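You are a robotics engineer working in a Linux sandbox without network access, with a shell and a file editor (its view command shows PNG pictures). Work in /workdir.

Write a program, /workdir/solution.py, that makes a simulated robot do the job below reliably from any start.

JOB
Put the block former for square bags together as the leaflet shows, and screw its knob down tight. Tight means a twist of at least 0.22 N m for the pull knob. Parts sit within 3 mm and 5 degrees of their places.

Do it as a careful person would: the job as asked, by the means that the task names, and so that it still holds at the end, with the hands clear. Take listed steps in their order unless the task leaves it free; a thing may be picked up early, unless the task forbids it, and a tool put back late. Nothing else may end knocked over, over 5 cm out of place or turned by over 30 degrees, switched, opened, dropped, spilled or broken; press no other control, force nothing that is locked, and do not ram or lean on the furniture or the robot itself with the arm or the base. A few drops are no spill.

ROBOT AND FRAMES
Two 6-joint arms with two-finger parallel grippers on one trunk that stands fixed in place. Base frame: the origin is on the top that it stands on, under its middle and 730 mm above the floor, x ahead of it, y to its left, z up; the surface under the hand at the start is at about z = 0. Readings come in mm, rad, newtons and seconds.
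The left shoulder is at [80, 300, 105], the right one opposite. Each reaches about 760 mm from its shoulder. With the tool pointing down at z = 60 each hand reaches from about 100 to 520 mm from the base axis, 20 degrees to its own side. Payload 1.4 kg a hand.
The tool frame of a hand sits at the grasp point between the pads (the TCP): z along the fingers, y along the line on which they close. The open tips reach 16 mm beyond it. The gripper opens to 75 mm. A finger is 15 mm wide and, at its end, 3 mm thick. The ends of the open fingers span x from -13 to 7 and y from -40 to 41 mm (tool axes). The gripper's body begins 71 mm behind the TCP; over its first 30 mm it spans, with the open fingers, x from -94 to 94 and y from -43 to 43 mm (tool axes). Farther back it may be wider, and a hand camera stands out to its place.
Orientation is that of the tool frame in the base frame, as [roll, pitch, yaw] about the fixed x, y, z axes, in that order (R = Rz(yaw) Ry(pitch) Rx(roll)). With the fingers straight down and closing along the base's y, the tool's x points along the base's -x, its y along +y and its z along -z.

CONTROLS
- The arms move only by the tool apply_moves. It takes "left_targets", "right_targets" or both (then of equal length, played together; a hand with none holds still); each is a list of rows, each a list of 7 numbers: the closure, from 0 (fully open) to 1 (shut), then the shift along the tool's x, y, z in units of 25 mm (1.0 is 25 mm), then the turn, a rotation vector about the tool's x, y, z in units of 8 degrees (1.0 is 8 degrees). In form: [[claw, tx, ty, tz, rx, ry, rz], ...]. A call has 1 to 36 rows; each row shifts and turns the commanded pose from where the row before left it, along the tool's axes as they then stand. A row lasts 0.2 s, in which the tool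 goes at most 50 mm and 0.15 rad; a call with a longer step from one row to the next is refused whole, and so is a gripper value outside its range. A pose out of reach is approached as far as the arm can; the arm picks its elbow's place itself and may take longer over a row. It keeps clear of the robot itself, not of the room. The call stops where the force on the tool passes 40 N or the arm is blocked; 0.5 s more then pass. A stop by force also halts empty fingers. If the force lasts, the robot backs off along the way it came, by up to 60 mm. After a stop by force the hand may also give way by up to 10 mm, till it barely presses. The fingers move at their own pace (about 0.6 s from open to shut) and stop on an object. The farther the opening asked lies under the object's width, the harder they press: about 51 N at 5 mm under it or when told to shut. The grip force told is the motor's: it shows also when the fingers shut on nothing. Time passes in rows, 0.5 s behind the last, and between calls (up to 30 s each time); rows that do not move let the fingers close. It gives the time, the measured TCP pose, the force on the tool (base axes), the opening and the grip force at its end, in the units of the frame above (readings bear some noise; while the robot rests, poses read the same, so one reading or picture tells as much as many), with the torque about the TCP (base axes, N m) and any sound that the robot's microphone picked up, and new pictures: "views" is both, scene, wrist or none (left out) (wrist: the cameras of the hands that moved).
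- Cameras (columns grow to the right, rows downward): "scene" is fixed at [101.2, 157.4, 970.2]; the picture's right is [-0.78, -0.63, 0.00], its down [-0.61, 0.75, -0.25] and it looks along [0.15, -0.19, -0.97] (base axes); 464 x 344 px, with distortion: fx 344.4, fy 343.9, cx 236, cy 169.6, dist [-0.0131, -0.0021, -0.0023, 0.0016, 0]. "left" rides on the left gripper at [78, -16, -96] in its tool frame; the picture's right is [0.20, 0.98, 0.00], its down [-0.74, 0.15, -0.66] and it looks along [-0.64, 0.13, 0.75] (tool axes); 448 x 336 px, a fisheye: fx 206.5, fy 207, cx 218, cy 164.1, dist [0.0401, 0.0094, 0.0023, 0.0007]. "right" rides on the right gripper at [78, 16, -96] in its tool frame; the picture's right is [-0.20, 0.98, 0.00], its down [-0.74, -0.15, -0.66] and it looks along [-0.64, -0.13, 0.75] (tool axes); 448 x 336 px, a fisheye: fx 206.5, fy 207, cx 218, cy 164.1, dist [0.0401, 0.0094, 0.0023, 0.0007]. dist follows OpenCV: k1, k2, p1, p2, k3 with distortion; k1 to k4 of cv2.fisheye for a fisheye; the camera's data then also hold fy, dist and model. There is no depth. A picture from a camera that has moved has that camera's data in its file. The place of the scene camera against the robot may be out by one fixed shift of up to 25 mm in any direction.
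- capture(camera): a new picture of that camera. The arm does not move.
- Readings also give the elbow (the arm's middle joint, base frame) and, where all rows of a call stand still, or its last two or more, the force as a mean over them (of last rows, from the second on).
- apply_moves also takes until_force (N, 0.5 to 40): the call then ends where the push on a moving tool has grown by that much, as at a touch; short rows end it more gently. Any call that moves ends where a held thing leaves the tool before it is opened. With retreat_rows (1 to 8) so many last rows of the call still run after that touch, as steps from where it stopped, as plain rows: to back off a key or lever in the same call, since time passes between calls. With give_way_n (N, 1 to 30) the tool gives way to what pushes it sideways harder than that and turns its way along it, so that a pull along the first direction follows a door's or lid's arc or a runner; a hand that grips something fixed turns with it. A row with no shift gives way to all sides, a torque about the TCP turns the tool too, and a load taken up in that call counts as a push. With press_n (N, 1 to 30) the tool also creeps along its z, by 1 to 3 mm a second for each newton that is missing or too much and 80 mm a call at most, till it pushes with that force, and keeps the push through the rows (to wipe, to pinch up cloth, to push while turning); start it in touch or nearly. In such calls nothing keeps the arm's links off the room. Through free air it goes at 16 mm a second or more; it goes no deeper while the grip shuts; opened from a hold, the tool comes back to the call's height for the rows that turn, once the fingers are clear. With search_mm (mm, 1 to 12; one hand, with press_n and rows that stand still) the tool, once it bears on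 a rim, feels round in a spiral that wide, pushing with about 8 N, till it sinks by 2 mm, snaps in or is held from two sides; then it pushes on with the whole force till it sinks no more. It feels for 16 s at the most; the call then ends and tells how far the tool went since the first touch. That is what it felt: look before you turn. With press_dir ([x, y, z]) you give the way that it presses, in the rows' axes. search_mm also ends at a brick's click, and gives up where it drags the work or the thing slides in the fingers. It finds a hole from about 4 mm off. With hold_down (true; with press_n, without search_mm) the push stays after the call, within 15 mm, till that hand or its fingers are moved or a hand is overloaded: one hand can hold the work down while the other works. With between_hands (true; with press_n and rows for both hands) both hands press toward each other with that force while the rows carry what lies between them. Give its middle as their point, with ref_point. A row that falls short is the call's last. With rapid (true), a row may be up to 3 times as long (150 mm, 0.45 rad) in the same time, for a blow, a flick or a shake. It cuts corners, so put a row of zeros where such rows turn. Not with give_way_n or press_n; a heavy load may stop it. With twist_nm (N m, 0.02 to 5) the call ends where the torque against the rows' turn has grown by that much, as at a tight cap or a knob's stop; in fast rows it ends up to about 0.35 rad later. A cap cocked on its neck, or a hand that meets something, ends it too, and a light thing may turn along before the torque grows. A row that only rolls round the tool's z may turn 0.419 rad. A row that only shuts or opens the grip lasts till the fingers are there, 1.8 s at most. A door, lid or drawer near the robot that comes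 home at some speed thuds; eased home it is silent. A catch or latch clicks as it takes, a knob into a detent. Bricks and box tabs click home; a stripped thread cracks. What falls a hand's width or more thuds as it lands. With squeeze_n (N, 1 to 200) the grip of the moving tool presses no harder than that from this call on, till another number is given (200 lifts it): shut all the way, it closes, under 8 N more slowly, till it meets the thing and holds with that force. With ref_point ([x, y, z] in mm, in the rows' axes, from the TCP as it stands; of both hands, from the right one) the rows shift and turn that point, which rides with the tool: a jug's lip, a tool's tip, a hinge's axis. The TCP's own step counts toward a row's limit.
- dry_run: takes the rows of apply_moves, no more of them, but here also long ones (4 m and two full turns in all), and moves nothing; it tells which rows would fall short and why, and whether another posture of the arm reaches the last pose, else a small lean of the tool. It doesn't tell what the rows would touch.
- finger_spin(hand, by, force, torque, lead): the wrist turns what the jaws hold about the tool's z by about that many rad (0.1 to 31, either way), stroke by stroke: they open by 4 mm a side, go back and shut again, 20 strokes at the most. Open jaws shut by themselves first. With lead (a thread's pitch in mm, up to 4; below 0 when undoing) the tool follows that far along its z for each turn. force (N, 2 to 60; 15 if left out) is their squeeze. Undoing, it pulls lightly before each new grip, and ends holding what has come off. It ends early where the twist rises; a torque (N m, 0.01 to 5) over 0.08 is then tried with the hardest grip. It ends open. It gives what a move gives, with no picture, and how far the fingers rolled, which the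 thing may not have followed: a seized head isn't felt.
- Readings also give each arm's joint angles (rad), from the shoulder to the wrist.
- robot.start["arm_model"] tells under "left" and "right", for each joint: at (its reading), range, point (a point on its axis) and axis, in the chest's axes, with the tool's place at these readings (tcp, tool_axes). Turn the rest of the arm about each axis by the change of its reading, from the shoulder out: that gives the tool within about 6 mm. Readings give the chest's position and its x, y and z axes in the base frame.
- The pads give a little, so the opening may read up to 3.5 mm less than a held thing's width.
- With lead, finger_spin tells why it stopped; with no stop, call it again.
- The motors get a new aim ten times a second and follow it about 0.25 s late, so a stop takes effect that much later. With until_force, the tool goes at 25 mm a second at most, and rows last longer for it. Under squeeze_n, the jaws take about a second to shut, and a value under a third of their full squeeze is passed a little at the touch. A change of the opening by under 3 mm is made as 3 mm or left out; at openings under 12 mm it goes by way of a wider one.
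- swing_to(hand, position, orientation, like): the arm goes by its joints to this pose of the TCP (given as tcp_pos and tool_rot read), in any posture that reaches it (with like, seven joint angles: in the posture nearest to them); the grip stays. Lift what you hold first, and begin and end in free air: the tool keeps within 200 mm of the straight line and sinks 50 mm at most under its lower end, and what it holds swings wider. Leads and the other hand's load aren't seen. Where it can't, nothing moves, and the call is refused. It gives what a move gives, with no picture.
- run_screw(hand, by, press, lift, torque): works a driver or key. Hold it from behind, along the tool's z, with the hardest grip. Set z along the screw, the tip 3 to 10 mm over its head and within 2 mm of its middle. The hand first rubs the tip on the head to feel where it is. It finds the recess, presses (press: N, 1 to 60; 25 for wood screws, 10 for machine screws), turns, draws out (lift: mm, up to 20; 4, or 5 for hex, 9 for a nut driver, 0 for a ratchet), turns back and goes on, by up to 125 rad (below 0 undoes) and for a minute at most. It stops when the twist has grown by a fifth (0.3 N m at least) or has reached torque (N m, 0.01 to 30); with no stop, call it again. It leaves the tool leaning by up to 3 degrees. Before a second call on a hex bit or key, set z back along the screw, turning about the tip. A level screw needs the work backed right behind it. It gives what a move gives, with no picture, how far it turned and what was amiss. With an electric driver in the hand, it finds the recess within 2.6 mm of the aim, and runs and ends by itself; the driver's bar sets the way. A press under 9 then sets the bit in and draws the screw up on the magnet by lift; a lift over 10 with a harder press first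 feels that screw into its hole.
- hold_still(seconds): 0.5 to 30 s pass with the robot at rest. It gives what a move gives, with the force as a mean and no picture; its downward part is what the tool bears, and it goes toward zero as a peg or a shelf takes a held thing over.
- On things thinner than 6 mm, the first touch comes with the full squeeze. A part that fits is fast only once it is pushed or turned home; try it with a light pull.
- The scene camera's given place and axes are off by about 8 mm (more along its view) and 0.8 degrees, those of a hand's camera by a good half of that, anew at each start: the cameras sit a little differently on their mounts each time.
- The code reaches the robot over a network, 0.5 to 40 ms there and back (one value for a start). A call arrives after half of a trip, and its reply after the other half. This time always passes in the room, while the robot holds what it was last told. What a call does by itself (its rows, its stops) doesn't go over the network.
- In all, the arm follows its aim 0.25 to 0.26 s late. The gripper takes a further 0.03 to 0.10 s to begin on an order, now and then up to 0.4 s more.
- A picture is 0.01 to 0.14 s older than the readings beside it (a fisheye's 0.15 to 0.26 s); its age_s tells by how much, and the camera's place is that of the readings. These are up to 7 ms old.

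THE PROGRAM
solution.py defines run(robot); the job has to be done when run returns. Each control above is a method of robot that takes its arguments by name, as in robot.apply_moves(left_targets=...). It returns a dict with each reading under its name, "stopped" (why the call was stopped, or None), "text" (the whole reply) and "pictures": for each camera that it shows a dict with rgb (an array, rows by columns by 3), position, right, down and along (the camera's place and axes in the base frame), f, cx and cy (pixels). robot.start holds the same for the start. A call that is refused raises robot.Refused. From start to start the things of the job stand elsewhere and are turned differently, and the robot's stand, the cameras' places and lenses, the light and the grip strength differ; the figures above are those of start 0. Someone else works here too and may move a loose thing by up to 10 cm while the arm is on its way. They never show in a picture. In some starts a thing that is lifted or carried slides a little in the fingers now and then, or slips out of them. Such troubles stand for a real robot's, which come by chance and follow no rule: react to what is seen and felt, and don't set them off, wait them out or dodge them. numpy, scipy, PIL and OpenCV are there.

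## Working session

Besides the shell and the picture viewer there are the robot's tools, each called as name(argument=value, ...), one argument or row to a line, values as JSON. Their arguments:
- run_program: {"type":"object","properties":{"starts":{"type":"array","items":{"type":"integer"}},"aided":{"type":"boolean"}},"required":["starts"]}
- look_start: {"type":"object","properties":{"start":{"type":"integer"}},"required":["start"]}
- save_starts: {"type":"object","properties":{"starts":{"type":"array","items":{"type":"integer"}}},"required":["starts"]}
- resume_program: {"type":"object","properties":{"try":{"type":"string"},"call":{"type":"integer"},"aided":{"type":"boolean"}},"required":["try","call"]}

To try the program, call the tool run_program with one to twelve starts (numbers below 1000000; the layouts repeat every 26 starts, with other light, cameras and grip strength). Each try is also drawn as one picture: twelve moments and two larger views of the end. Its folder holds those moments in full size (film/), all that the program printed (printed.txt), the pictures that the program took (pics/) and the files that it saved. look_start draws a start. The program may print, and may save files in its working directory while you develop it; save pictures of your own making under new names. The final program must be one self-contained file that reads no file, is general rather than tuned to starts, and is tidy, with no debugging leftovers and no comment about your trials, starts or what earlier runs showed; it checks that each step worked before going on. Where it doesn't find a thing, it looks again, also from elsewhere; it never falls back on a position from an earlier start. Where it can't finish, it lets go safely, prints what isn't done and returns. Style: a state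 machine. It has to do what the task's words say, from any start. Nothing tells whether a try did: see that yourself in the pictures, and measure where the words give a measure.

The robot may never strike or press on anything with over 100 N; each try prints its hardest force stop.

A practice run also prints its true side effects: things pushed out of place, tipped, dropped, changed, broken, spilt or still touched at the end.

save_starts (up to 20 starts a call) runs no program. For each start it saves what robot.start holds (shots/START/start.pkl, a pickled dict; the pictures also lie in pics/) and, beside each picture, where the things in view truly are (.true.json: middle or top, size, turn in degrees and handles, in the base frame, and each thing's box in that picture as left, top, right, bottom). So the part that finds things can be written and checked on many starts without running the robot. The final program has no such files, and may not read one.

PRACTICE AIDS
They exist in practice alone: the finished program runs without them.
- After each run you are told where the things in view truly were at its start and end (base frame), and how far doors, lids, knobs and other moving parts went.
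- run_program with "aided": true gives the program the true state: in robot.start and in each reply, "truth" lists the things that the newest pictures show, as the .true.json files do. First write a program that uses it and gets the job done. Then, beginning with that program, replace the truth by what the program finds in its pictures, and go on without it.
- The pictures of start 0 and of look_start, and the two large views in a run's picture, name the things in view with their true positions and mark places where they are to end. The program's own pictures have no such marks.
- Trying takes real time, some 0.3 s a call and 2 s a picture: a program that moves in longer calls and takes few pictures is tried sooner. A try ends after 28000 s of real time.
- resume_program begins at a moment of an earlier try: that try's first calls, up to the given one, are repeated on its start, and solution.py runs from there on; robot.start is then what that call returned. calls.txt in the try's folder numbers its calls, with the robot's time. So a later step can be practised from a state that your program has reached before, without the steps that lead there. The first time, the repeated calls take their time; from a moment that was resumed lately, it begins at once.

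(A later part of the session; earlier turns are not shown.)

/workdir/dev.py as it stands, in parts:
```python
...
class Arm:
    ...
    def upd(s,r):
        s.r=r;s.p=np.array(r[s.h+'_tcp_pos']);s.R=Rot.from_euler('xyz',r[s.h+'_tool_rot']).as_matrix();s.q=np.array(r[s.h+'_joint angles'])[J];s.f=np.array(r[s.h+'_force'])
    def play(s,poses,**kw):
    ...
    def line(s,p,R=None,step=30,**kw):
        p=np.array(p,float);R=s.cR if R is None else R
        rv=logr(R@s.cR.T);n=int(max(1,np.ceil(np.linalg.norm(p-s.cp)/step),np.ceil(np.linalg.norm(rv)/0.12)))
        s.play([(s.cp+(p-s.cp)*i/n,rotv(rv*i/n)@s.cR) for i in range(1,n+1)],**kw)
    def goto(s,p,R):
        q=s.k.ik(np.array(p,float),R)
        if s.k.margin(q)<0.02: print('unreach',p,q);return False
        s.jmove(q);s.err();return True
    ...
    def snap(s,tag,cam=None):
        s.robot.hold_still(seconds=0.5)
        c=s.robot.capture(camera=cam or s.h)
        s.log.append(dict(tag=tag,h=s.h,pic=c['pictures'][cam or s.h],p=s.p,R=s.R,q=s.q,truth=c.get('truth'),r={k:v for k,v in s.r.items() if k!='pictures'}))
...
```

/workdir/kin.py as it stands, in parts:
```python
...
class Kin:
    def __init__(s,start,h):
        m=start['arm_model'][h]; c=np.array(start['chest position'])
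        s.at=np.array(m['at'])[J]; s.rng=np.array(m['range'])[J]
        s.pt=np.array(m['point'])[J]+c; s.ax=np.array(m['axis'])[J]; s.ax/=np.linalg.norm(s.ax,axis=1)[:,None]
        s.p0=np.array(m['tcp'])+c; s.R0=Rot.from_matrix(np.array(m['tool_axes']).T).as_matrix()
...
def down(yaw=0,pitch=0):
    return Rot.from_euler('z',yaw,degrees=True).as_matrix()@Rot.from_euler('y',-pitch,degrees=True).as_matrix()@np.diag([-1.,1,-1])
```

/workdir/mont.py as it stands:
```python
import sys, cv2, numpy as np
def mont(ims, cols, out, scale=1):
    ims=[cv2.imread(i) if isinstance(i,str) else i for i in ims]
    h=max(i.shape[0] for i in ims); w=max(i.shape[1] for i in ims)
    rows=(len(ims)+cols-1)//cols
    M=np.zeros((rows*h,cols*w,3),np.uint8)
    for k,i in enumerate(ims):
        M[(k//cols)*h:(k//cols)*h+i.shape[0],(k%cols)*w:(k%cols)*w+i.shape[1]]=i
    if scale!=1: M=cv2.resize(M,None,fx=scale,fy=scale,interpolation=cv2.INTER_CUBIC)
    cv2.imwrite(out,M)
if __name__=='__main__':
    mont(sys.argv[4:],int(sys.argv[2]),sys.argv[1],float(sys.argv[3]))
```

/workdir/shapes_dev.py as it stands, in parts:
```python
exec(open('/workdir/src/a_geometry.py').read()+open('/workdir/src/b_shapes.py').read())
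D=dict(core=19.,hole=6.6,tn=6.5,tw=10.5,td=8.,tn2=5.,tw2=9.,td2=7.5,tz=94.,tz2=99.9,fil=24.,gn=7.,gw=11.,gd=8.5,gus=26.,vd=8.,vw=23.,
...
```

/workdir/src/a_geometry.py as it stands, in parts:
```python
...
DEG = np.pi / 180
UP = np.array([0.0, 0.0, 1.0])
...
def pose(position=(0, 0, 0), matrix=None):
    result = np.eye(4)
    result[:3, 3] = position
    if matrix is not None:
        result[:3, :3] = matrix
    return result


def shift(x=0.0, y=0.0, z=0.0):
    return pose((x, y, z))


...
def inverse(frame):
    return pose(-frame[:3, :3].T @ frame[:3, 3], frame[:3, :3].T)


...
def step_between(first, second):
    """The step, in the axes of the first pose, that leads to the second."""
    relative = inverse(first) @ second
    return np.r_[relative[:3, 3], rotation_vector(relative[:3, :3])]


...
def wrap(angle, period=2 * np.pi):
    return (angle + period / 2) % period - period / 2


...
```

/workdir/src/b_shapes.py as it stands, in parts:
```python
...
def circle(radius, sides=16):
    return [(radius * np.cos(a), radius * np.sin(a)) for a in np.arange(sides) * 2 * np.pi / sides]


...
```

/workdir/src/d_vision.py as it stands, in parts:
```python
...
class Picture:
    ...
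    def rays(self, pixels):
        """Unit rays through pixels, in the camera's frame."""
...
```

```bash
cd /workdir; cat > solution.py <<'E'
import sys; sys.path.insert(0,'/workdir')
from dev import *
def run(robot):
    log=[];L=Arm(robot,'left',log);R=Arm(robot,'right',log)
    for a in (L,R):
        s=1 if a is L else -1
        a.goto([330,300*s,240],down(0,30))
        a.goto([330,400*s,330],down(50*s,70))
        for c in(0,.2,.333,.5,.66,.84,1):
            a.claw=c;a.line(a.cp);a.upd(robot.hold_still(seconds=1));a.snap(('own',a.r[a.h+'_opening']));print(c,a.r[a.h+'_opening'])
        a.claw=0;a.goto([330,300*s,240],down(0,30))
    L.goto([260,30,230],down(-55,25))
    R.goto([250,-130,200],down(60,35));R.snap(('other',L.p,L.R))
    L.goto([260,60,230],down(-10,25));R.snap(('other',L.p,L.R))
    L.goto([260,60,230],down(15,30));R.snap(('other',L.p,L.R))
    R.goto([280,-120,250],down(70,45));R.snap(('other',L.p,L.R))
    L.goto([260,60,230],down(-130,30));R.snap(('other',L.p,L.R))
    L.goto([260,60,230],down(-95,30));R.snap(('other',L.p,L.R))
    R.goto([250,-200,230],down(60,45));R.snap(('other',L.p,L.R))
    L.goto([260,30,330],down(-60,70));R.snap(('other',L.p,L.R))
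    pickle.dump(log,open('log.pkl','wb'))
E
python3 - <<'E'
import pickle,numpy as np
exec(open('src/a_geometry.py').read()+open('src/d_vision.py').read())
for s in range(0,40,6):
    st=pickle.load(open(f'shots/{s}/start.pkl','rb'))
    for h in('left','right'):
        p=Picture(st['pictures'][h]);M=inverse(pose(st[h+'_tcp_pos'],Rotation.from_euler('xyz',st[h+'_tool_rot']).as_matrix()))@p.told_pose
        print(s,h,M[:3,3].round(1),M[:3,2].round(3),M[:3,0].round(3),p.focal,p.middle,p.lens,p.rgb.shape)
E
```

```text
0 left [ 79.5 -16.4 -96.8] [-0.643  0.134  0.754] [0.204 0.979 0.   ] [206.5 207. ] [218.  164.1] [0.0401 0.0094 0.0023 0.0007] (336, 448, 3)
0 right [ 78.2  16.1 -96.8] [-0.644 -0.132  0.753] [-0.202  0.979 -0.001] [206.5 207. ] [218.  164.1] [0.0401 0.0094 0.0023 0.0007] (336, 448, 3)
6 left [ 78.5 -17.5 -96.7] [-0.645  0.131  0.753] [0.2  0.98 0.  ] [206.5 207. ] [218.  164.1] [0.0401 0.0094 0.0023 0.0007] (336, 448, 3)
6 right [ 78.1  16.3 -97.3] [-0.643 -0.136  0.753] [-0.206  0.979  0.001] [206.5 207. ] [218.  164.1] [0.0401 0.0094 0.0023 0.0007] (336, 448, 3)
12 left [ 79.2 -16.6 -97.1] [-0.643  0.135  0.754] [ 0.203  0.979 -0.002] [206.5 207. ] [218.  164.1] [0.0401 0.0094 0.0023 0.0007] (336, 448, 3)
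12 right [ 78.1  16.2 -96.8] [-0.644 -0.133  0.753] [-0.203  0.979  0.   ] [206.5 207. ] [218.  164.1] [0.0401 0.0094 0.0023 0.0007] (336, 448, 3)
18 left [ 79.2 -15.4 -96.7] [-0.643  0.134  0.754] [ 0.203  0.979 -0.001] [206.5 207. ] [218.  164.1] [0.0401 0.0094 0.0023 0.0007] (336, 448, 3)
18 right [ 78.3  15.9 -97.2] [-0.643 -0.133  0.755] [-0.204  0.979 -0.002] [206.5 207. ] [218.  164.1] [0.0401 0.0094 0.0023 0.0007] (336, 448, 3)
24 left [ 77.4 -16.1 -96.7] [-0.643  0.131  0.755] [0.201 0.98  0.002] [206.5 207. ] [218.  164.1] [0.0401 0.0094 0.0023 0.0007] (336, 448, 3)
24 right [ 77.9  16.1 -97.1] [-0.643 -0.134  0.754] [-0.203  0.979  0.001] [206.5 207. ] [218.  164.1] [0.0401 0.0094 0.0023 0.0007] (336, 448, 3)
30 left [ 79.1 -15.4 -96.7] [-0.642  0.133  0.755] [0.204 0.979 0.   ] [206.5 207. ] [218.  164.1] [0.0401 0.0094 0.0023 0.0007] (336, 448, 3)
30 right [ 78.3  16.2 -97.2] [-0.642 -0.132  0.755] [-0.201  0.98   0.   ] [206.5 207. ] [218.  164.1] [0.0401 0.0094 0.0023 0.0007] (336, 448, 3)
36 left [ 77.3 -15.8 -96.6] [-0.644  0.134  0.753] [ 0.202  0.979 -0.002] [206.5 207. ] [218.  164.1] [0.0401 0.0094 0.0023 0.0007] (336, 448, 3)
36 right [ 78.1  16.1 -96.7] [-0.645 -0.131  0.753] [-0.202  0.979 -0.003] [206.5 207. ] [218.  164.1] [0.0401 0.0094 0.0023 0.0007] (336, 448, 3)
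```

run_program(
  starts=[19],
  aided=true,
)

```text
start 19: the program ran to its end; ended at 85 s after 85 calls; force stops 0; side effects: none; picture: runs/008_start19/film.png
truly, at the start (base frame, mm): former sole middle [319.0, 239.0, 63.0], turned -12.0 degrees; core block middle [461.0, 322.0, 50.0], turned 179.0 degrees; filler block middle [478.0, 178.0, 50.0], turned 82.0 degrees; gusset block middle [697.0, 346.0, 50.0], turned -127.0 degrees; filler block middle [280.0, 119.0, 50.0], turned -51.0 degrees; gusset block middle [368.0, 139.0, 50.0], turned 131.0 degrees; cover plate middle [95.0, 115.0, 6.0], turned 26.0 degrees; pull knob middle [369.0, 525.0, 18.0], turned 68.0 degrees; leaflet middle [622.0, 56.0, 133.0], turned -144.0 degrees
truly, at the end (base frame, mm): former sole middle [319.0, 239.0, 63.0], turned -12.0 degrees; core block middle [461.0, 322.0, 50.0], turned 179.0 degrees; filler block middle [478.0, 178.0, 50.0], turned 82.0 degrees; gusset block middle [697.0, 346.0, 50.0], turned -127.0 degrees; filler block middle [280.0, 119.0, 50.0], turned -51.0 degrees; gusset block middle [368.0, 139.0, 50.0], turned 131.0 degrees; cover plate middle [95.0, 115.0, 6.0], turned 26.0 degrees; pull knob middle [369.0, 525.0, 18.0], turned 68.0 degrees; leaflet middle [622.0, 56.0, 133.0], turned -144.0 degrees
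 left [330. 300. 240.] err [-2.8 -2.9  3.8] [-0.6  0.4 -0.2] dq [  4.   4. -22.  27.  -8.   6.] [ 1.4 -1.1  4.2]
 left [330. 400. 330.] err [-0.2 -2.  -1.6] [-0.3  1.8 -1.6] dq [ -7.   7. -17.  26. -32. -19.] [1.5 1.1 4.6]
0 75.0
0.2 60.1
0.333 50.0
0.5 38.0
0.66 26.0
0.84 12.0
1 0.0
 left [330. 300. 240.] err [ 1.2  2.3 -1.4] [ 0.8 -0.6  1.2] dq [  4.  -8.  16. -19.  25.  17.] [-3.8 -1.8 -5.7]
 right [ 330. -300.  240.] err [-2.5  3.9  2.3] [ 0.8  0.2 -0. ] dq [  7.  -1. -11.  15.  -9.  12.] [1.3 0.8 2.7]
 right [ 330. -400.  330.] err [-1.   1.6 -2.3] [0.1 1.8 1.5] dq [ -6.   4.  -9.  22. -28. -21.] [ 2.4 -1.   4.8]
0 75.0
0.2 60.1
0.333 50.0
0.5 38.0
0.66 26.0
0.84 12.0
1 0.0
 right [ 330. -300.  240.] err [-0.3 -1.3 -1.8] [-0.9 -0.8 -1.4] dq [ 10. -17.  25. -23.  29.  23.] [-3.6  1.2 -5.9]
 left [260.  30. 230.] err [-1.6  0.9 -0.2] [-0.6  0.   0.6] dq [ -0. -15.  19. -14.  -1.  13.] [-3.4  4.7 -6.2]
 right [ 250. -130.  200.] err [ 0.7 -3.3 -0.7] [-0.9  0.9 -1.9] dq [-5. 10. -9. 18. 16. 23.] [3.7 0.6 4. ]
 left [260.  60. 230.] err [ 1.5 -2.1 -3. ] [ 0.1  0.6 -1.6] dq [ -6.   9.   3. -12. -17. -31.] [ 1.5  0.1 -0.7]
unreach [260, 60, 230] [1.01407061 0.12648362 1.2679833  1.58085918 2.06963369 1.23354229]
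 right [ 280. -120.  250.] err [ 3.2 -2.  -2.1] [-0.7 -0.9 -2.3] dq [  8. -15.  22. -31.  43.  33.] [-2.8  1.2 -4.1]
unreach [260, 60, 230] [ 0.73116248  0.2214513   1.14956937  1.751549    1.04753851 -1.53255001]
 left [260.  60. 230.] err [ 0.9  0.8 -2.6] [1.6 0.8 1.9] dq [  7.  18. -14.  12.  24.  35.] [ 3.  -4.1  4.5]
 right [ 250. -200.  230.] err [4.1 0.6 3.1] [-0.5 -0.9 -1. ] dq [ 18.   0. -10. -19.  29.  28.] [0.5 3.  2.5]
 left [260.  30. 330.] err [-1.   4.6 -1.5] [ 1.5  0.  -1. ] dq [-15.   3. -16.  38. -23. -28.] [ 2.9 -0.9  4.4]
```

```bash
cd /workdir; python3 - <<'E'
import pickle,cv2,numpy as np
from mont import mont
L=pickle.load(open('runs/008_start19/log.pkl','rb'))
def b(e,g=0.5): return (255*(cv2.cvtColor(e['pic']['rgb'],cv2.COLOR_RGB2BGR)/255)**g).astype(np.uint8)
def grid(e):
    im=cv2.resize(b(e),None,fx=2.5,fy=2.5,interpolation=cv2.INTER_CUBIC)
    for x in range(0,448,20):
        for y in range(0,336,20): cv2.circle(im,(int((x+.5)*2.5),int((y+.5)*2.5)),1,(0,0,255),-1)
    for x in range(0,448,20): cv2.putText(im,str(x),(int(x*2.5)-12,262),0,.4,(0,0,255),1)
    for y in range(0,336,20): cv2.putText(im,str(y),(155,int(y*2.5)+4),0,.4,(0,0,255),1)
    return im[245:,150:1020]
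mont([grid(L[i]) for i in(0,3,7,10)],2,'tmp/a.png')
mont([b(L[i],.6)[60:290,60:400] for i in(14,15,19,21)],2,'tmp/b.png',2)
E
```

```text
(no output)
```

View /workdir/tmp/a.png

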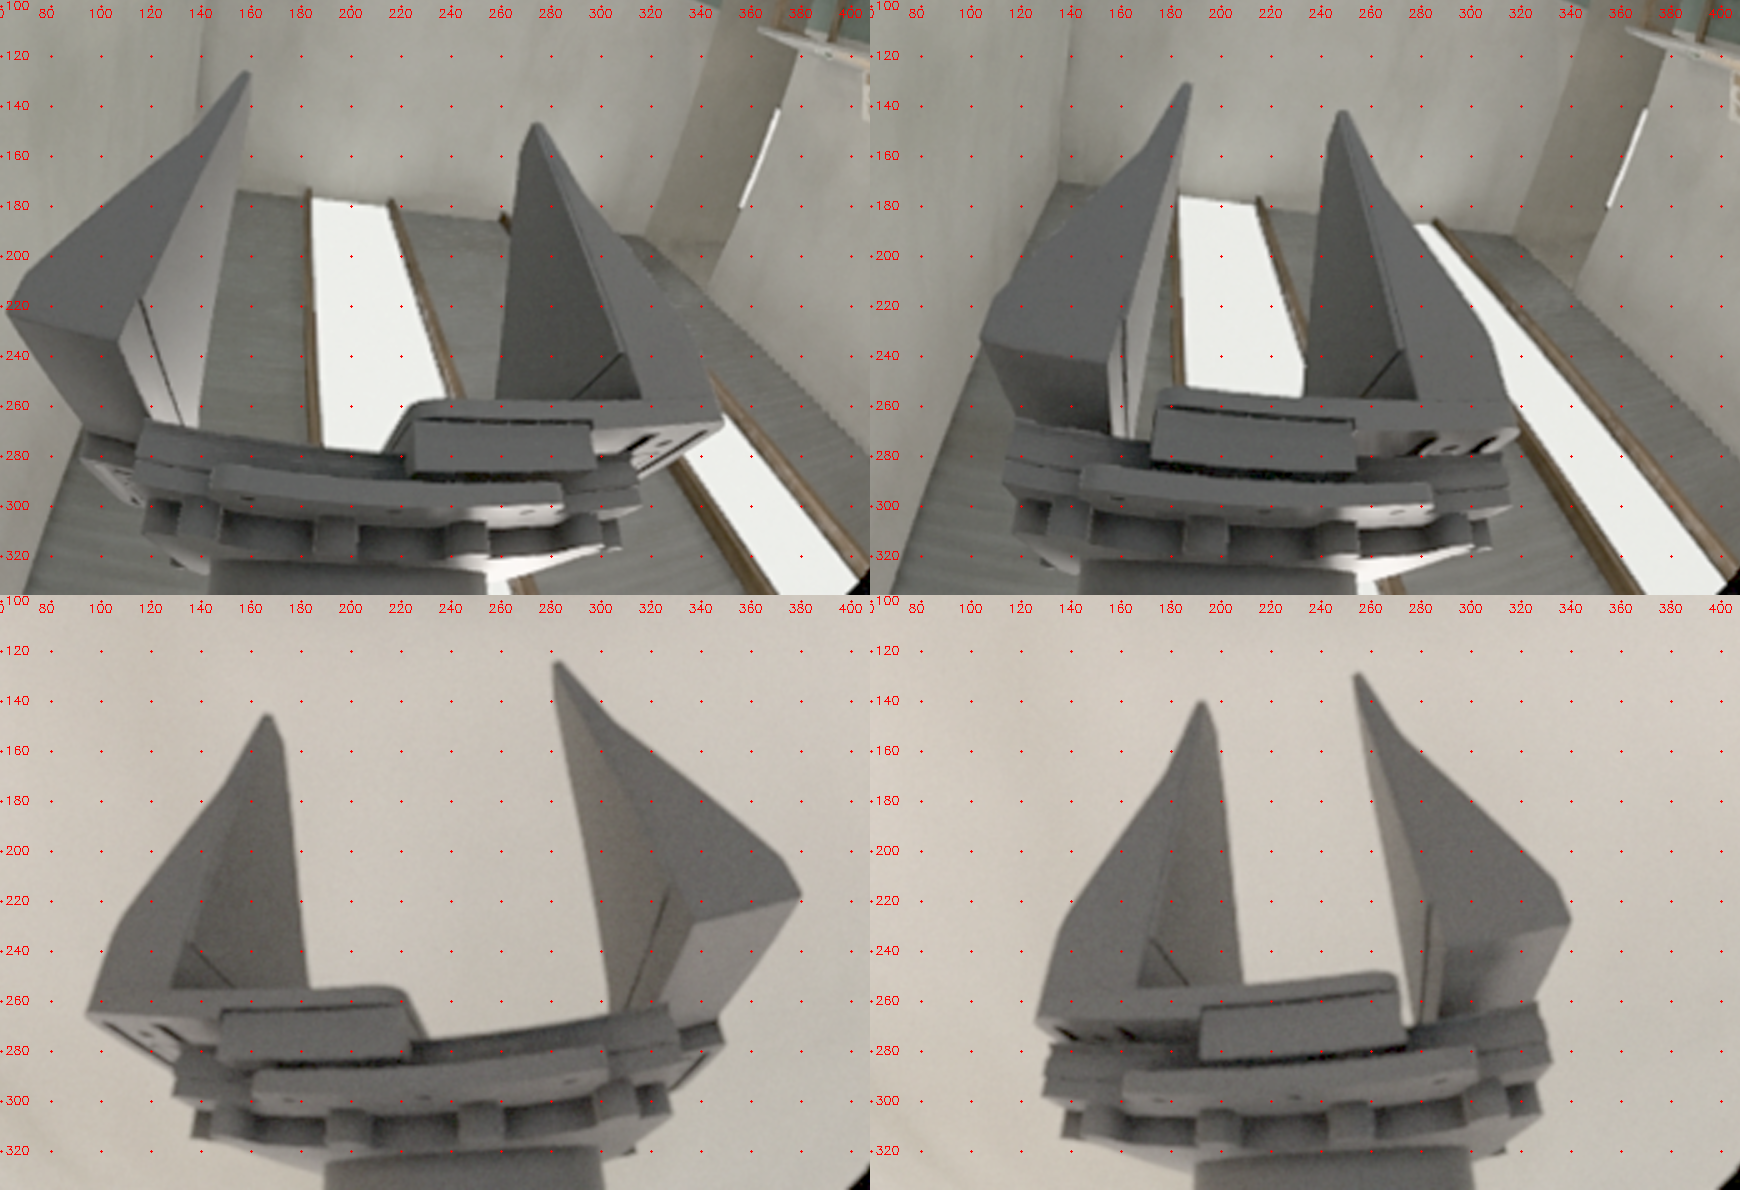

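View /workdir/tmp/b.png

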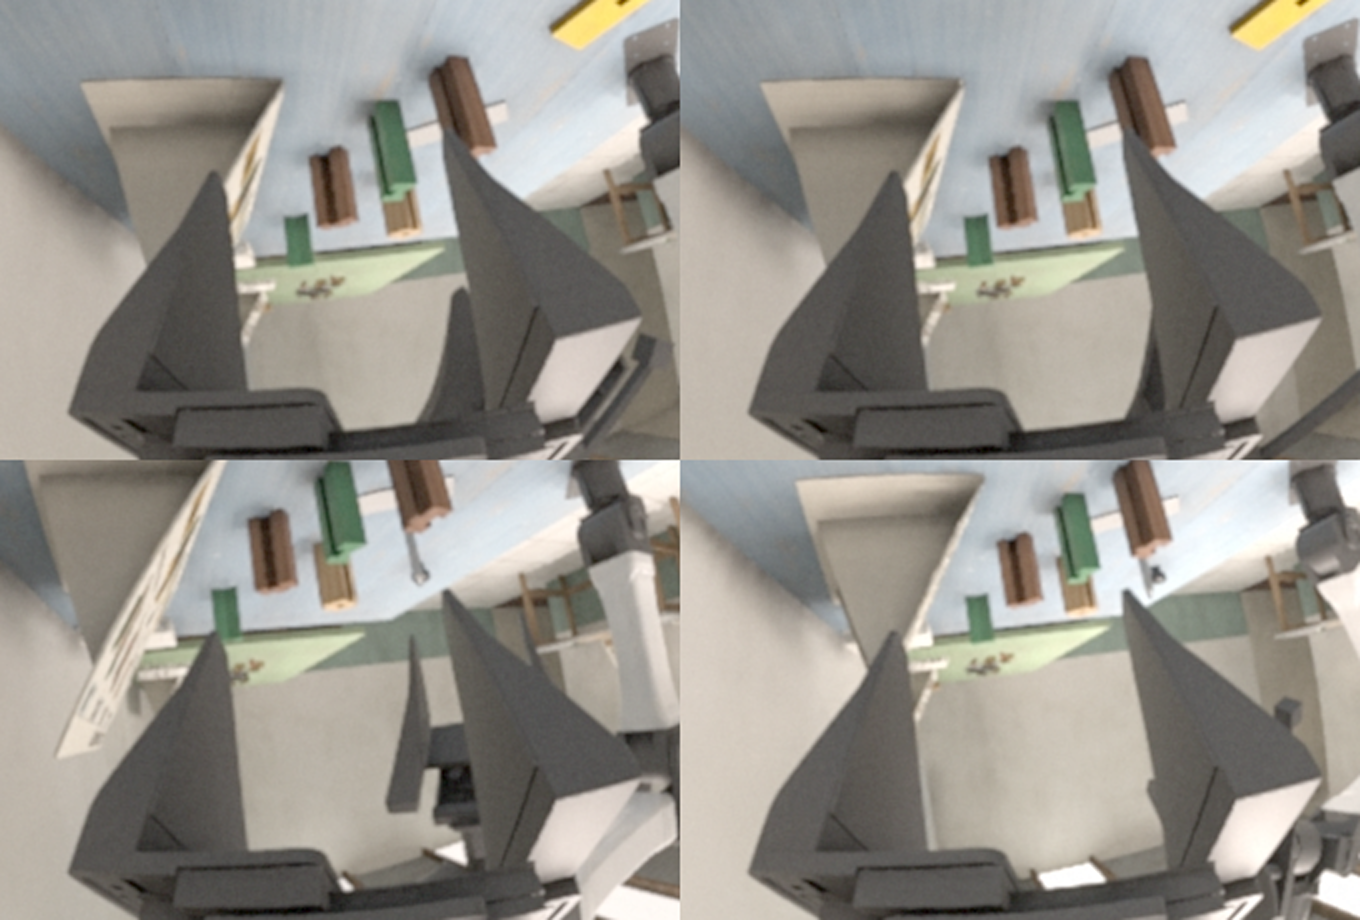

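```bash
cd /workdir; cat > tri.py <<'E'
from meas import *
L=pickle.load(open('runs/008_start19/log.pkl','rb'))
def tri(i,j,a,b,sg):
    o=[];
    for k,px in((i,a),(j,b)):
        e=L[k];pic=Picture(e['pic']);M=inverse(pose(e['p'],e['R']))@pic.told_pose
        o.append((M[:3,3]-[0,sg*e['tag'][1]/2,0],M[:3,:3]@pic.rays(np.array(px,float))))
    A=sum(np.eye(3)-np.outer(d,d) for p,d in o);B=sum((np.eye(3)-np.outer(d,d))@p for p,d in o);return np.linalg.solve(A,B).round(1)
def onplane(k,px,sg,y=0):
    e=L[k];pic=Picture(e['pic']);M=inverse(pose(e['p'],e['R']))@pic.told_pose;p=M[:3,3]-[0,sg*e['tag'][1]/2,0];d=M[:3,:3]@pic.rays(np.array(px,float));return (p+d*(y-p[1])/d[1]).round(1)
for n,a,b,sg in[('Atip',(158.5,126),(186.5,131),-1),('Abulge',(70,207),(110,216),-1),('Aob',(63,222),(104.5,234.5),-1),('Aib',(107.5,233),(155,240.5),-1),('Aslit',(116,217),(160.5,223),-1),('Btip',(275,147),(248.5,142.5),1),('Bob',(348.5,266),(319,271),1),('Bslit',(310,239),(273,237.5),1),('Bcar',(227,258),(180,252.5),1),('Bcar2',(298,285),(254,286),1)]:
    print('L',n,tri(0,3,a,b,sg))
for n,a,b,sg in[('Atip',(283,124),(255,128.5),1),('Abulge',(374,205),(334,213),1),('Aob',(380.5,217),(340,228),1),('Aib',(336,229),(288,236),1),('Btip',(166.5,145),(192.5,140),-1),('Bob',(94.5,264),(126,268),-1)]:
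    print('R',n,tri(7,10,a,b,sg))
print([onplane(0,p,1).tolist() for p in[(274,147),(268,160),(265,190),(261,225),(258,256),(316,257),(300,215),(285,178),(277,155)]])
print([onplane(7,p,-1).tolist() for p in[(167,145),(173,157),(176,190),(180,225),(183,254),(128,255),(142,215),(156,178),(164,155)]])
ims=[]
for s,h,sc in((17,'scene',1),(4,'scene',1),(14,'scene',1)):
    st=pickle.load(open(f'shots/{s}/start.pkl','rb'));im=(255*(st['pictures'][h]['rgb'][...,::-1]/255)**.5).astype(np.uint8)
    ims.append(im[{17:np.s_[10:230,130:350],4:np.s_[0:220,180:400],14:np.s_[10:230,0:220]}[s]])
mont(ims,3,'tmp/a.png',2.6)
E
python3 tri.py
```

```text
L Atip [ 5.9 -2.3 15.4]
L Abulge [  7.6 -25.4 -55.8]
L Aob [  7.7 -24.9 -63.8]
L Aib [  6.9  -5.6 -62.6]
L Aslit [  5.8  -5.  -54.1]
L Btip [ 9.4 -0.6  9.1]
L Bob [  4.9  25.1 -70.1]
L Bslit [ 10.2   2.3 -57.5]
L Bcar [  3.8 -33.9 -64.5]
L Bcar2 [  7.1  -6.7 -76.8]
R Atip [ 6.4  6.4 15.8]
R Abulge [  9.1  28.3 -55.9]
R Aob [  8.4  28.7 -61.9]
R Aib [  8.8   8.4 -61.8]
R Btip [ 5.7  2.9 15.9]
R Bob [  4.7 -19.7 -67.8]
[[7.7, 0.0, 11.9], [-4.0, 0.0, 12.0], [-17.7, 0.0, -4.2], [-32.9, 0.0, -22.9], [-44.5, 0.0, -40.7], [13.7, 0.0, -67.9], [11.1, 0.0, -45.3], [8.3, 0.0, -18.1], [7.9, 0.0, 3.0]]
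[[1.1, 0.0, 23.4], [-11.4, 0.0, 24.7], [-27.1, 0.0, 4.9], [-43.4, 0.0, -15.4], [-55.3, 0.0, -33.3], [7.3, 0.0, -63.0], [4.9, 0.0, -40.2], [2.0, 0.0, -11.2], [0.9, 0.0, 12.0]]
```

View /workdir/tmp/a.png

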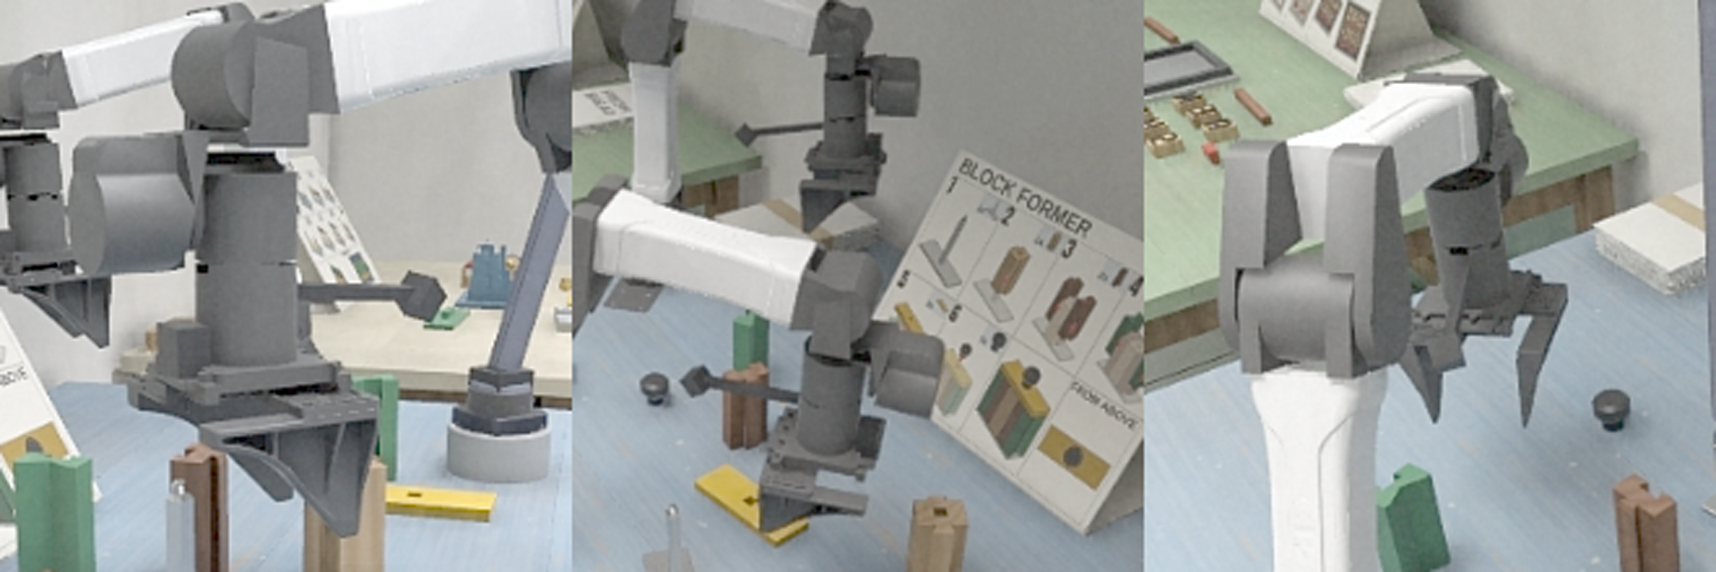

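```bash
cd /workdir; cat > src/c_kinematics.py <<'E'
# ----------------------------------------------------------------------------
# Kinematics of one arm, as its motors read it; every function takes batches
# ----------------------------------------------------------------------------
MOVING_JOINTS = [0, 1, 3, 4, 5, 6]
FINGERS_DOWN = np.diag([-1.0, 1.0, -1.0])


def about(axis, angles):
    angles = np.asarray(angles, float)
    result = np.zeros(angles.shape + (3, 3))
    a, b = (axis + 1) % 3, (axis + 2) % 3
    result[..., axis, axis] = 1
    result[..., a, a] = result[..., b, b] = np.cos(angles)
    result[..., b, a] = np.sin(angles)
    result[..., a, b] = -np.sin(angles)
    return result


def aimed(position, heading, lean):
    """A tool pose with level jaws, whose fingers lean from straight down toward the heading."""
    return pose(position, about(2, heading) @ about(1, -lean) @ FINGERS_DOWN)


class Chain:
    """Base turn, three parallel hinges, a side swing and a roll, measured from the arm model."""

    def __init__(self, model, chest):
        at = np.array(model['at'])[MOVING_JOINTS]
        points = np.array(model['point'])[MOVING_JOINTS] + chest
        axes = np.array(model['axis'])[MOVING_JOINTS]
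        self.limits = np.array(model['range'])[MOVING_JOINTS]
        self.sign = -np.sign(axes[0, 2])
        self.base = points[0] * (1, 1, 0)
        wrist = points[5] + axes[5] * ((points[4] - points[5]) @ axes[5])
        heading = about(2, -self.sign * at[0])
        spots = [self.base, points[1], points[2], points[3], wrist]
        hinges = np.r_[0, np.cumsum(at[1:4])]
        self.links = np.array([(heading @ about(1, hinge)).T @ (end - start) * (1, 0, 1)
                               for hinge, start, end in zip(hinges, spots, spots[1:])])
        self.reach = np.zeros(3)
        self.reach = self.forward(at)[:3, :3].T @ (np.array(model['tcp']) + chest - wrist)

    def frames(self, joints):
        """Places of shoulder, elbow, wrist hinge and wrist centre; axes of the swung link and the tool."""
        joints = np.asarray(joints, float)
        heading = about(2, -self.sign * joints[..., 0])
        hinges = np.cumsum(joints[..., 1:4], -1)
        spots = [self.base + heading @ self.links[0]]
        for index in range(3):
            spots.append(spots[-1] + (heading @ about(1, hinges[..., index])) @ self.links[index + 1])
        swung = heading @ about(1, hinges[..., 2] - np.pi) @ about(0, self.sign * (joints[..., 4] - np.pi / 2))
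        return spots, swung, swung @ about(2, self.sign * joints[..., 5]) @ FINGERS_DOWN

    def forward(self, joints):
        spots, _, tool = self.frames(joints)
        result = np.zeros(tool.shape[:-2] + (4, 4))
        result[..., :3, :3], result[..., :3, 3], result[..., 3, 3] = tool, spots[3] + tool @ self.reach, 1
        return result

    def solve(self, tools):
        """Joint angles for tool poses, whatever the joints' limits; NaN where out of reach."""
        tools = np.asarray(tools, float)
        wrist = tools[..., :3, 3] - tools[..., :3, :3] @ self.reach - self.base
        heading = np.arctan2(wrist[..., 1], wrist[..., 0])
        rest = about(2, -heading) @ tools[..., :3, :3] @ FINGERS_DOWN
        swing = np.arcsin(np.clip(-rest[..., 1, 2], -1, 1))
        last = np.arctan2(rest[..., 0, 2], rest[..., 2, 2]) + np.pi
        roll = np.arctan2(rest[..., 1, 0], rest[..., 1, 1])
        hinge = (about(2, -heading) @ wrist[..., None])[..., 0] - about(1, last) @ self.links[3] - self.links[0]
        span = np.hypot(hinge[..., 0], hinge[..., 2])
        upper, fore = np.linalg.norm(self.links[1:3], axis=1)
        slants = np.arctan2(self.links[1:3, 0], self.links[1:3, 2])
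        with np.errstate(invalid='ignore'):
            bend = np.arccos((span ** 2 - upper ** 2 - fore ** 2) / (2 * upper * fore))
        first = (np.arctan2(hinge[..., 0], hinge[..., 2]) - slants[0]
                 - np.arctan2(fore * np.sin(bend), upper + fore * np.cos(bend)))
        second = bend + slants[0] - slants[1]
        return np.stack([-self.sign * heading, first, second, wrap(last - first - second),
                         np.pi / 2 + self.sign * swing, self.sign * roll], -1)

    def slack(self, joints):
        """How far, in rad, the nearest joint is from an end of its range."""
        room = np.minimum(joints - self.limits[:, 0], self.limits[:, 1] - joints).min(-1)
        return np.where(np.isnan(room), -1.0, room)

    def gravity(self, joints):
        """Rough torques of the arm's own weight about its joints, in N m."""
        (shoulder, elbow, hinge, wrist), swung, tool = self.frames(joints)
        lumps = [(1.2, (shoulder + elbow) / 2), (1.0, (elbow + hinge) / 2), (0.85, wrist),
                 (0.7, wrist + tool @ (9.0, 0.0, 70.0))]
        across = about(2, -self.sign * np.asarray(joints)[..., 0])[..., 1]
        axes = [(shoulder, across, 0), (elbow, across, 1), (hinge, across, 2), (wrist, self.sign * swung[..., 0], 3)]
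        torques = [sum((np.cross(centre - point, -9.81e-3 * mass * UP) * axis).sum(-1) for mass, centre in lumps[first:])
                   for point, axis, first in axes]
        return np.stack([0 * torques[0]] + torques + [0 * torques[0]], -1)
E
cat > t_kin.py <<'E'
import pickle
exec(open('src/a_geometry.py').read()+open('src/c_kinematics.py').read())
for run,s in(('007_start7',7),('008_start19',19),('006_start13',13)):
    L=pickle.load(open(f'runs/{run}/log.pkl','rb'));st=pickle.load(open(f'shots/{s}/start.pkl','rb'))
    for h in('left','right'):
        c=Chain(st['arm_model'][h],np.array(st['chest position']));E=[];Q=[];C=[]
        for e in L:
            if e['h']!=h:continue
            T=pose(e['p'],e['R']);E.append(step_between(c.forward(e['q']),T));Q.append(c.solve(T)-e['q'])
            assert np.abs(c.solve(c.forward(e['q']))-e['q']).max()<1e-6
        E=np.array(E)*[1,1,1,1000,1000,1000];Q=np.array(Q)*1000
        print(h,c.links.round(1).tolist(),c.reach.round(1),'\n  mean',E.mean(0).round(1),'sd',E.std(0).round(2),'q',Q.mean(0).round(1),Q.std(0).round(1))
E
python3 t_kin.py
cat > solution.py <<'E'
import pickle
exec(open('/workdir/src/a_geometry.py').read()+open('/workdir/src/c_kinematics.py').read())
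def run(robot):
    h='right';c=Chain(robot.start['arm_model'][h],np.array(robot.start['chest position']));log=[]
    rd=lambda r:pose(r[h+'_tcp_pos'],Rotation.from_euler('xyz',r[h+'_tool_rot']).as_matrix())
    S=dict(cmd=rd(robot.start))
    def play(P,tag):
        rows=[]
        for T in P:
            d=step_between(S['cmd'],T);rows.append([0.]+[float(x) for x in np.r_[d[:3]/25,d[3:]/DEG/8]]);S['cmd']=T
        rec(robot.apply_moves(right_targets=rows),tag)
    def rec(r,tag):
        S['q']=c.solve(rd(r));log.append((tag,r['t'],c.solve(S['cmd']),S['q'],np.array(r[h+'_joint angles'])[MOVING_JOINTS],np.array(r[h+'_force']),rd(r),S['cmd']))
    def jm(q,n,tag):
        q0=c.solve(S['cmd']);play([c.forward(q0+(q-q0)*(i+1)/n) for i in range(n)],tag)
    jm(c.solve(aimed([330,-300,240],0,.5)),8,'go')
    T0=aimed([250,0,230],90*DEG,.55);q0=c.solve(T0);jm(q0,20,'go')
    rec(robot.swing_to(hand=h,position=[250.,0.,230.],orientation=[float(x) for x in Rotation.from_matrix(T0[:3,:3]).as_euler('xyz')]),'swing')
    for sg in(1,-1):
        jm(q0-sg*.06,2,'pre');jm(q0,2,'step')
        for s in(.5,.5,1,2,4):rec(robot.hold_still(seconds=s),'hold')
    for sg in(1,-1):
        for i in range(14):jm(c.solve(S['cmd'])+sg*.004,1,'creep')
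    rng=np.random.default_rng(0)
    for k in range(8):
        qq=q0+rng.normal(0,.01,6);A=np.array([1,1.5,1.8,2,2,2])*.02
        play([c.forward(qq+A*a) for a in np.repeat([1,-.85,.7,-.58,.47,-.37,.28,-.2,.1],1 if k<4 else 2)]+[c.forward(qq)],'dither')
    play([shift(z=15)@T0],'up');play([shift(z=30)@T0],'up')
    for i in range(1,16):play([shift(z=30-4*i)@T0],'down')
    pickle.dump(log,open('log.pkl','wb'))
E
```

```text
left [[20.0, -0.0, 104.8], [-0.0, -0.0, 264.0], [-60.0, 0.0, 245.1], [0.1, 0.0, 74.1]] [ 44.    0.  166.2] 
  mean [ 0.1 -0.1 -0.1 -0.   0.2 -0.1] sd [0.31 0.18 0.24 0.96 1.28 0.95] q [ 0.3 -0.4 -0.1  0.7  0.2  0.4] [1.  0.7 1.2 1.3 0.9 0.7]
right [[20.0, 0.0, 104.8], [-0.0, -0.0, 264.0], [-60.0, 0.0, 245.0], [-0.0, -0.0, 73.9]] [ 44.   -0.  166.4] 
  mean [-0.   0.1 -0.3 -0.3  0.1  0.2] sd [0.22 0.28 0.19 0.91 1.   0.79] q [ 0.1 -0.3 -0.7  1.2 -0.2  0.2] [0.8 0.7 1.  1.  0.9 0.8]
left [[20.0, -0.0, 105.0], [0.0, 0.0, 264.0], [-60.0, -0.0, 244.9], [-0.0, -0.0, 74.0]] [ 44.   -0.  166.2] 
  mean [-0.2 -0.1  0.1  1.   0.2 -0.7] sd [0.19 0.22 0.09 1.01 0.73 0.76] q [-1.1  0.1 -0.7 -0.5 -1.9 -0.4] [1.1 1.  1.1 1.6 1.7 1.9]
right [[20.0, -0.0, 105.0], [0.0, 0.0, 264.0], [-59.9, 0.0, 245.0], [-0.0, 0.0, 73.9]] [ 44.1   0.  166.3] 
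  mean [-0.2 -0.1 -0.1  0.6 -0.5  0. ] sd [0.27 0.18 0.2  1.21 1.06 1.  ] q [ 0.7 -0.1 -0.6  0.1  1.3  0.1] [0.9 0.9 0.9 1.3 1.3 1.1]
left [[20.0, -0.0, 104.9], [0.0, -0.0, 264.0], [-60.0, -0.0, 245.0], [-0.0, 0.0, 74.0]] [ 44.   -0.  166.3] 
  mean [-0.1 -0.  -0.1 -0.1 -0.2 -0.2] sd [0.25 0.24 0.19 1.03 1.   0.95] q [ 0.1  0.2 -0.7  0.6  0.2  0.3] [1.  0.8 1.3 1.2 1.1 1.3]
right [[20.0, 0.0, 104.9], [-0.0, -0.0, 264.0], [-60.0, 0.0, 245.0], [0.0, -0.0, 74.0]] [ 44.   -0.  166.3] 
  mean [-0.1 -0.  -0.1 -0.3 -0.4 -0. ] sd [0.25 0.26 0.16 0.94 0.79 0.78] q [-0.3 -0.1 -0.4  0.2 -0.4 -0.4] [0.9 0.9 1.  0.7 0.9 1. ]
```

run_program(
  starts=[0],
)

```text
start 0: the program crashed; ended at 53 s after 46 calls; force stops 0; side effects: none; picture: runs/009_start0/film.png
truly, at the start (base frame, mm): former sole middle [186.0, -58.0, 63.0], turned -83.0 degrees; core block middle [280.0, -177.0, 50.0], turned 150.0 degrees; filler block middle [274.0, 230.0, 50.0], turned 112.0 degrees; gusset block middle [350.0, 202.0, 50.0], turned -175.0 degrees; filler block middle [291.0, -5.0, 50.0], turned 29.0 degrees; gusset block middle [366.0, -283.0, 50.0], turned -76.0 degrees; cover plate middle [475.0, -171.0, 6.0], turned -176.0 degrees; pull knob middle [493.0, 184.0, 18.0], turned 100.0 degrees; banded white bag stack middle [660.0, 510.0, 19.0], turned 2.0 degrees; leaflet middle [661.0, -37.0, 133.0], turned -89.0 degrees
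truly, at the end (base frame, mm): former sole middle [186.0, -58.0, 63.0], turned -83.0 degrees; core block middle [280.0, -177.0, 50.0], turned 150.0 degrees; filler block middle [274.0, 230.0, 50.0], turned 112.0 degrees; gusset block middle [350.0, 202.0, 50.0], turned -175.0 degrees; filler block middle [291.0, -5.0, 50.0], turned 29.0 degrees; gusset block middle [366.0, -283.0, 50.0], turned -76.0 degrees; cover plate middle [475.0, -171.0, 6.0], turned -176.0 degrees; pull knob middle [493.0, 184.0, 18.0], turned 100.0 degrees; banded white bag stack middle [660.0, 510.0, 19.0], turned 2.0 degrees; leaflet middle [661.0, -37.0, 133.0], turned -89.0 degrees
Traceback (most recent call last):
  File "solution.py", line 27, in run
    play([c.forward(qq+A*a) for a in np.repeat([1,-.85,.7,-.58,.47,-.37,.28,-.2,.1],1 if k<4 else 2)]+[c.forward(qq)],'dither')
    ~~~~^^^^^^^^^^^^^^^^^^^^^^^^^^^^^^^^^^^^^^^^^^^^^^^^^^^^^^^^^^^^^^^^^^^^^^^^^^^^^^^^^^^^^^^^^^^^^^^^^^^^^^^^^^^^^^^^^^^^^^^
  File "solution.py", line 11, in play
    rec(robot.apply_moves(right_targets=rows),tag)
        ~~~~~~~~~~~~~~~~~^^^^^^^^^^^^^^^^^^^^
Refused: row 2 steps farther than a row can; nothing moved
```

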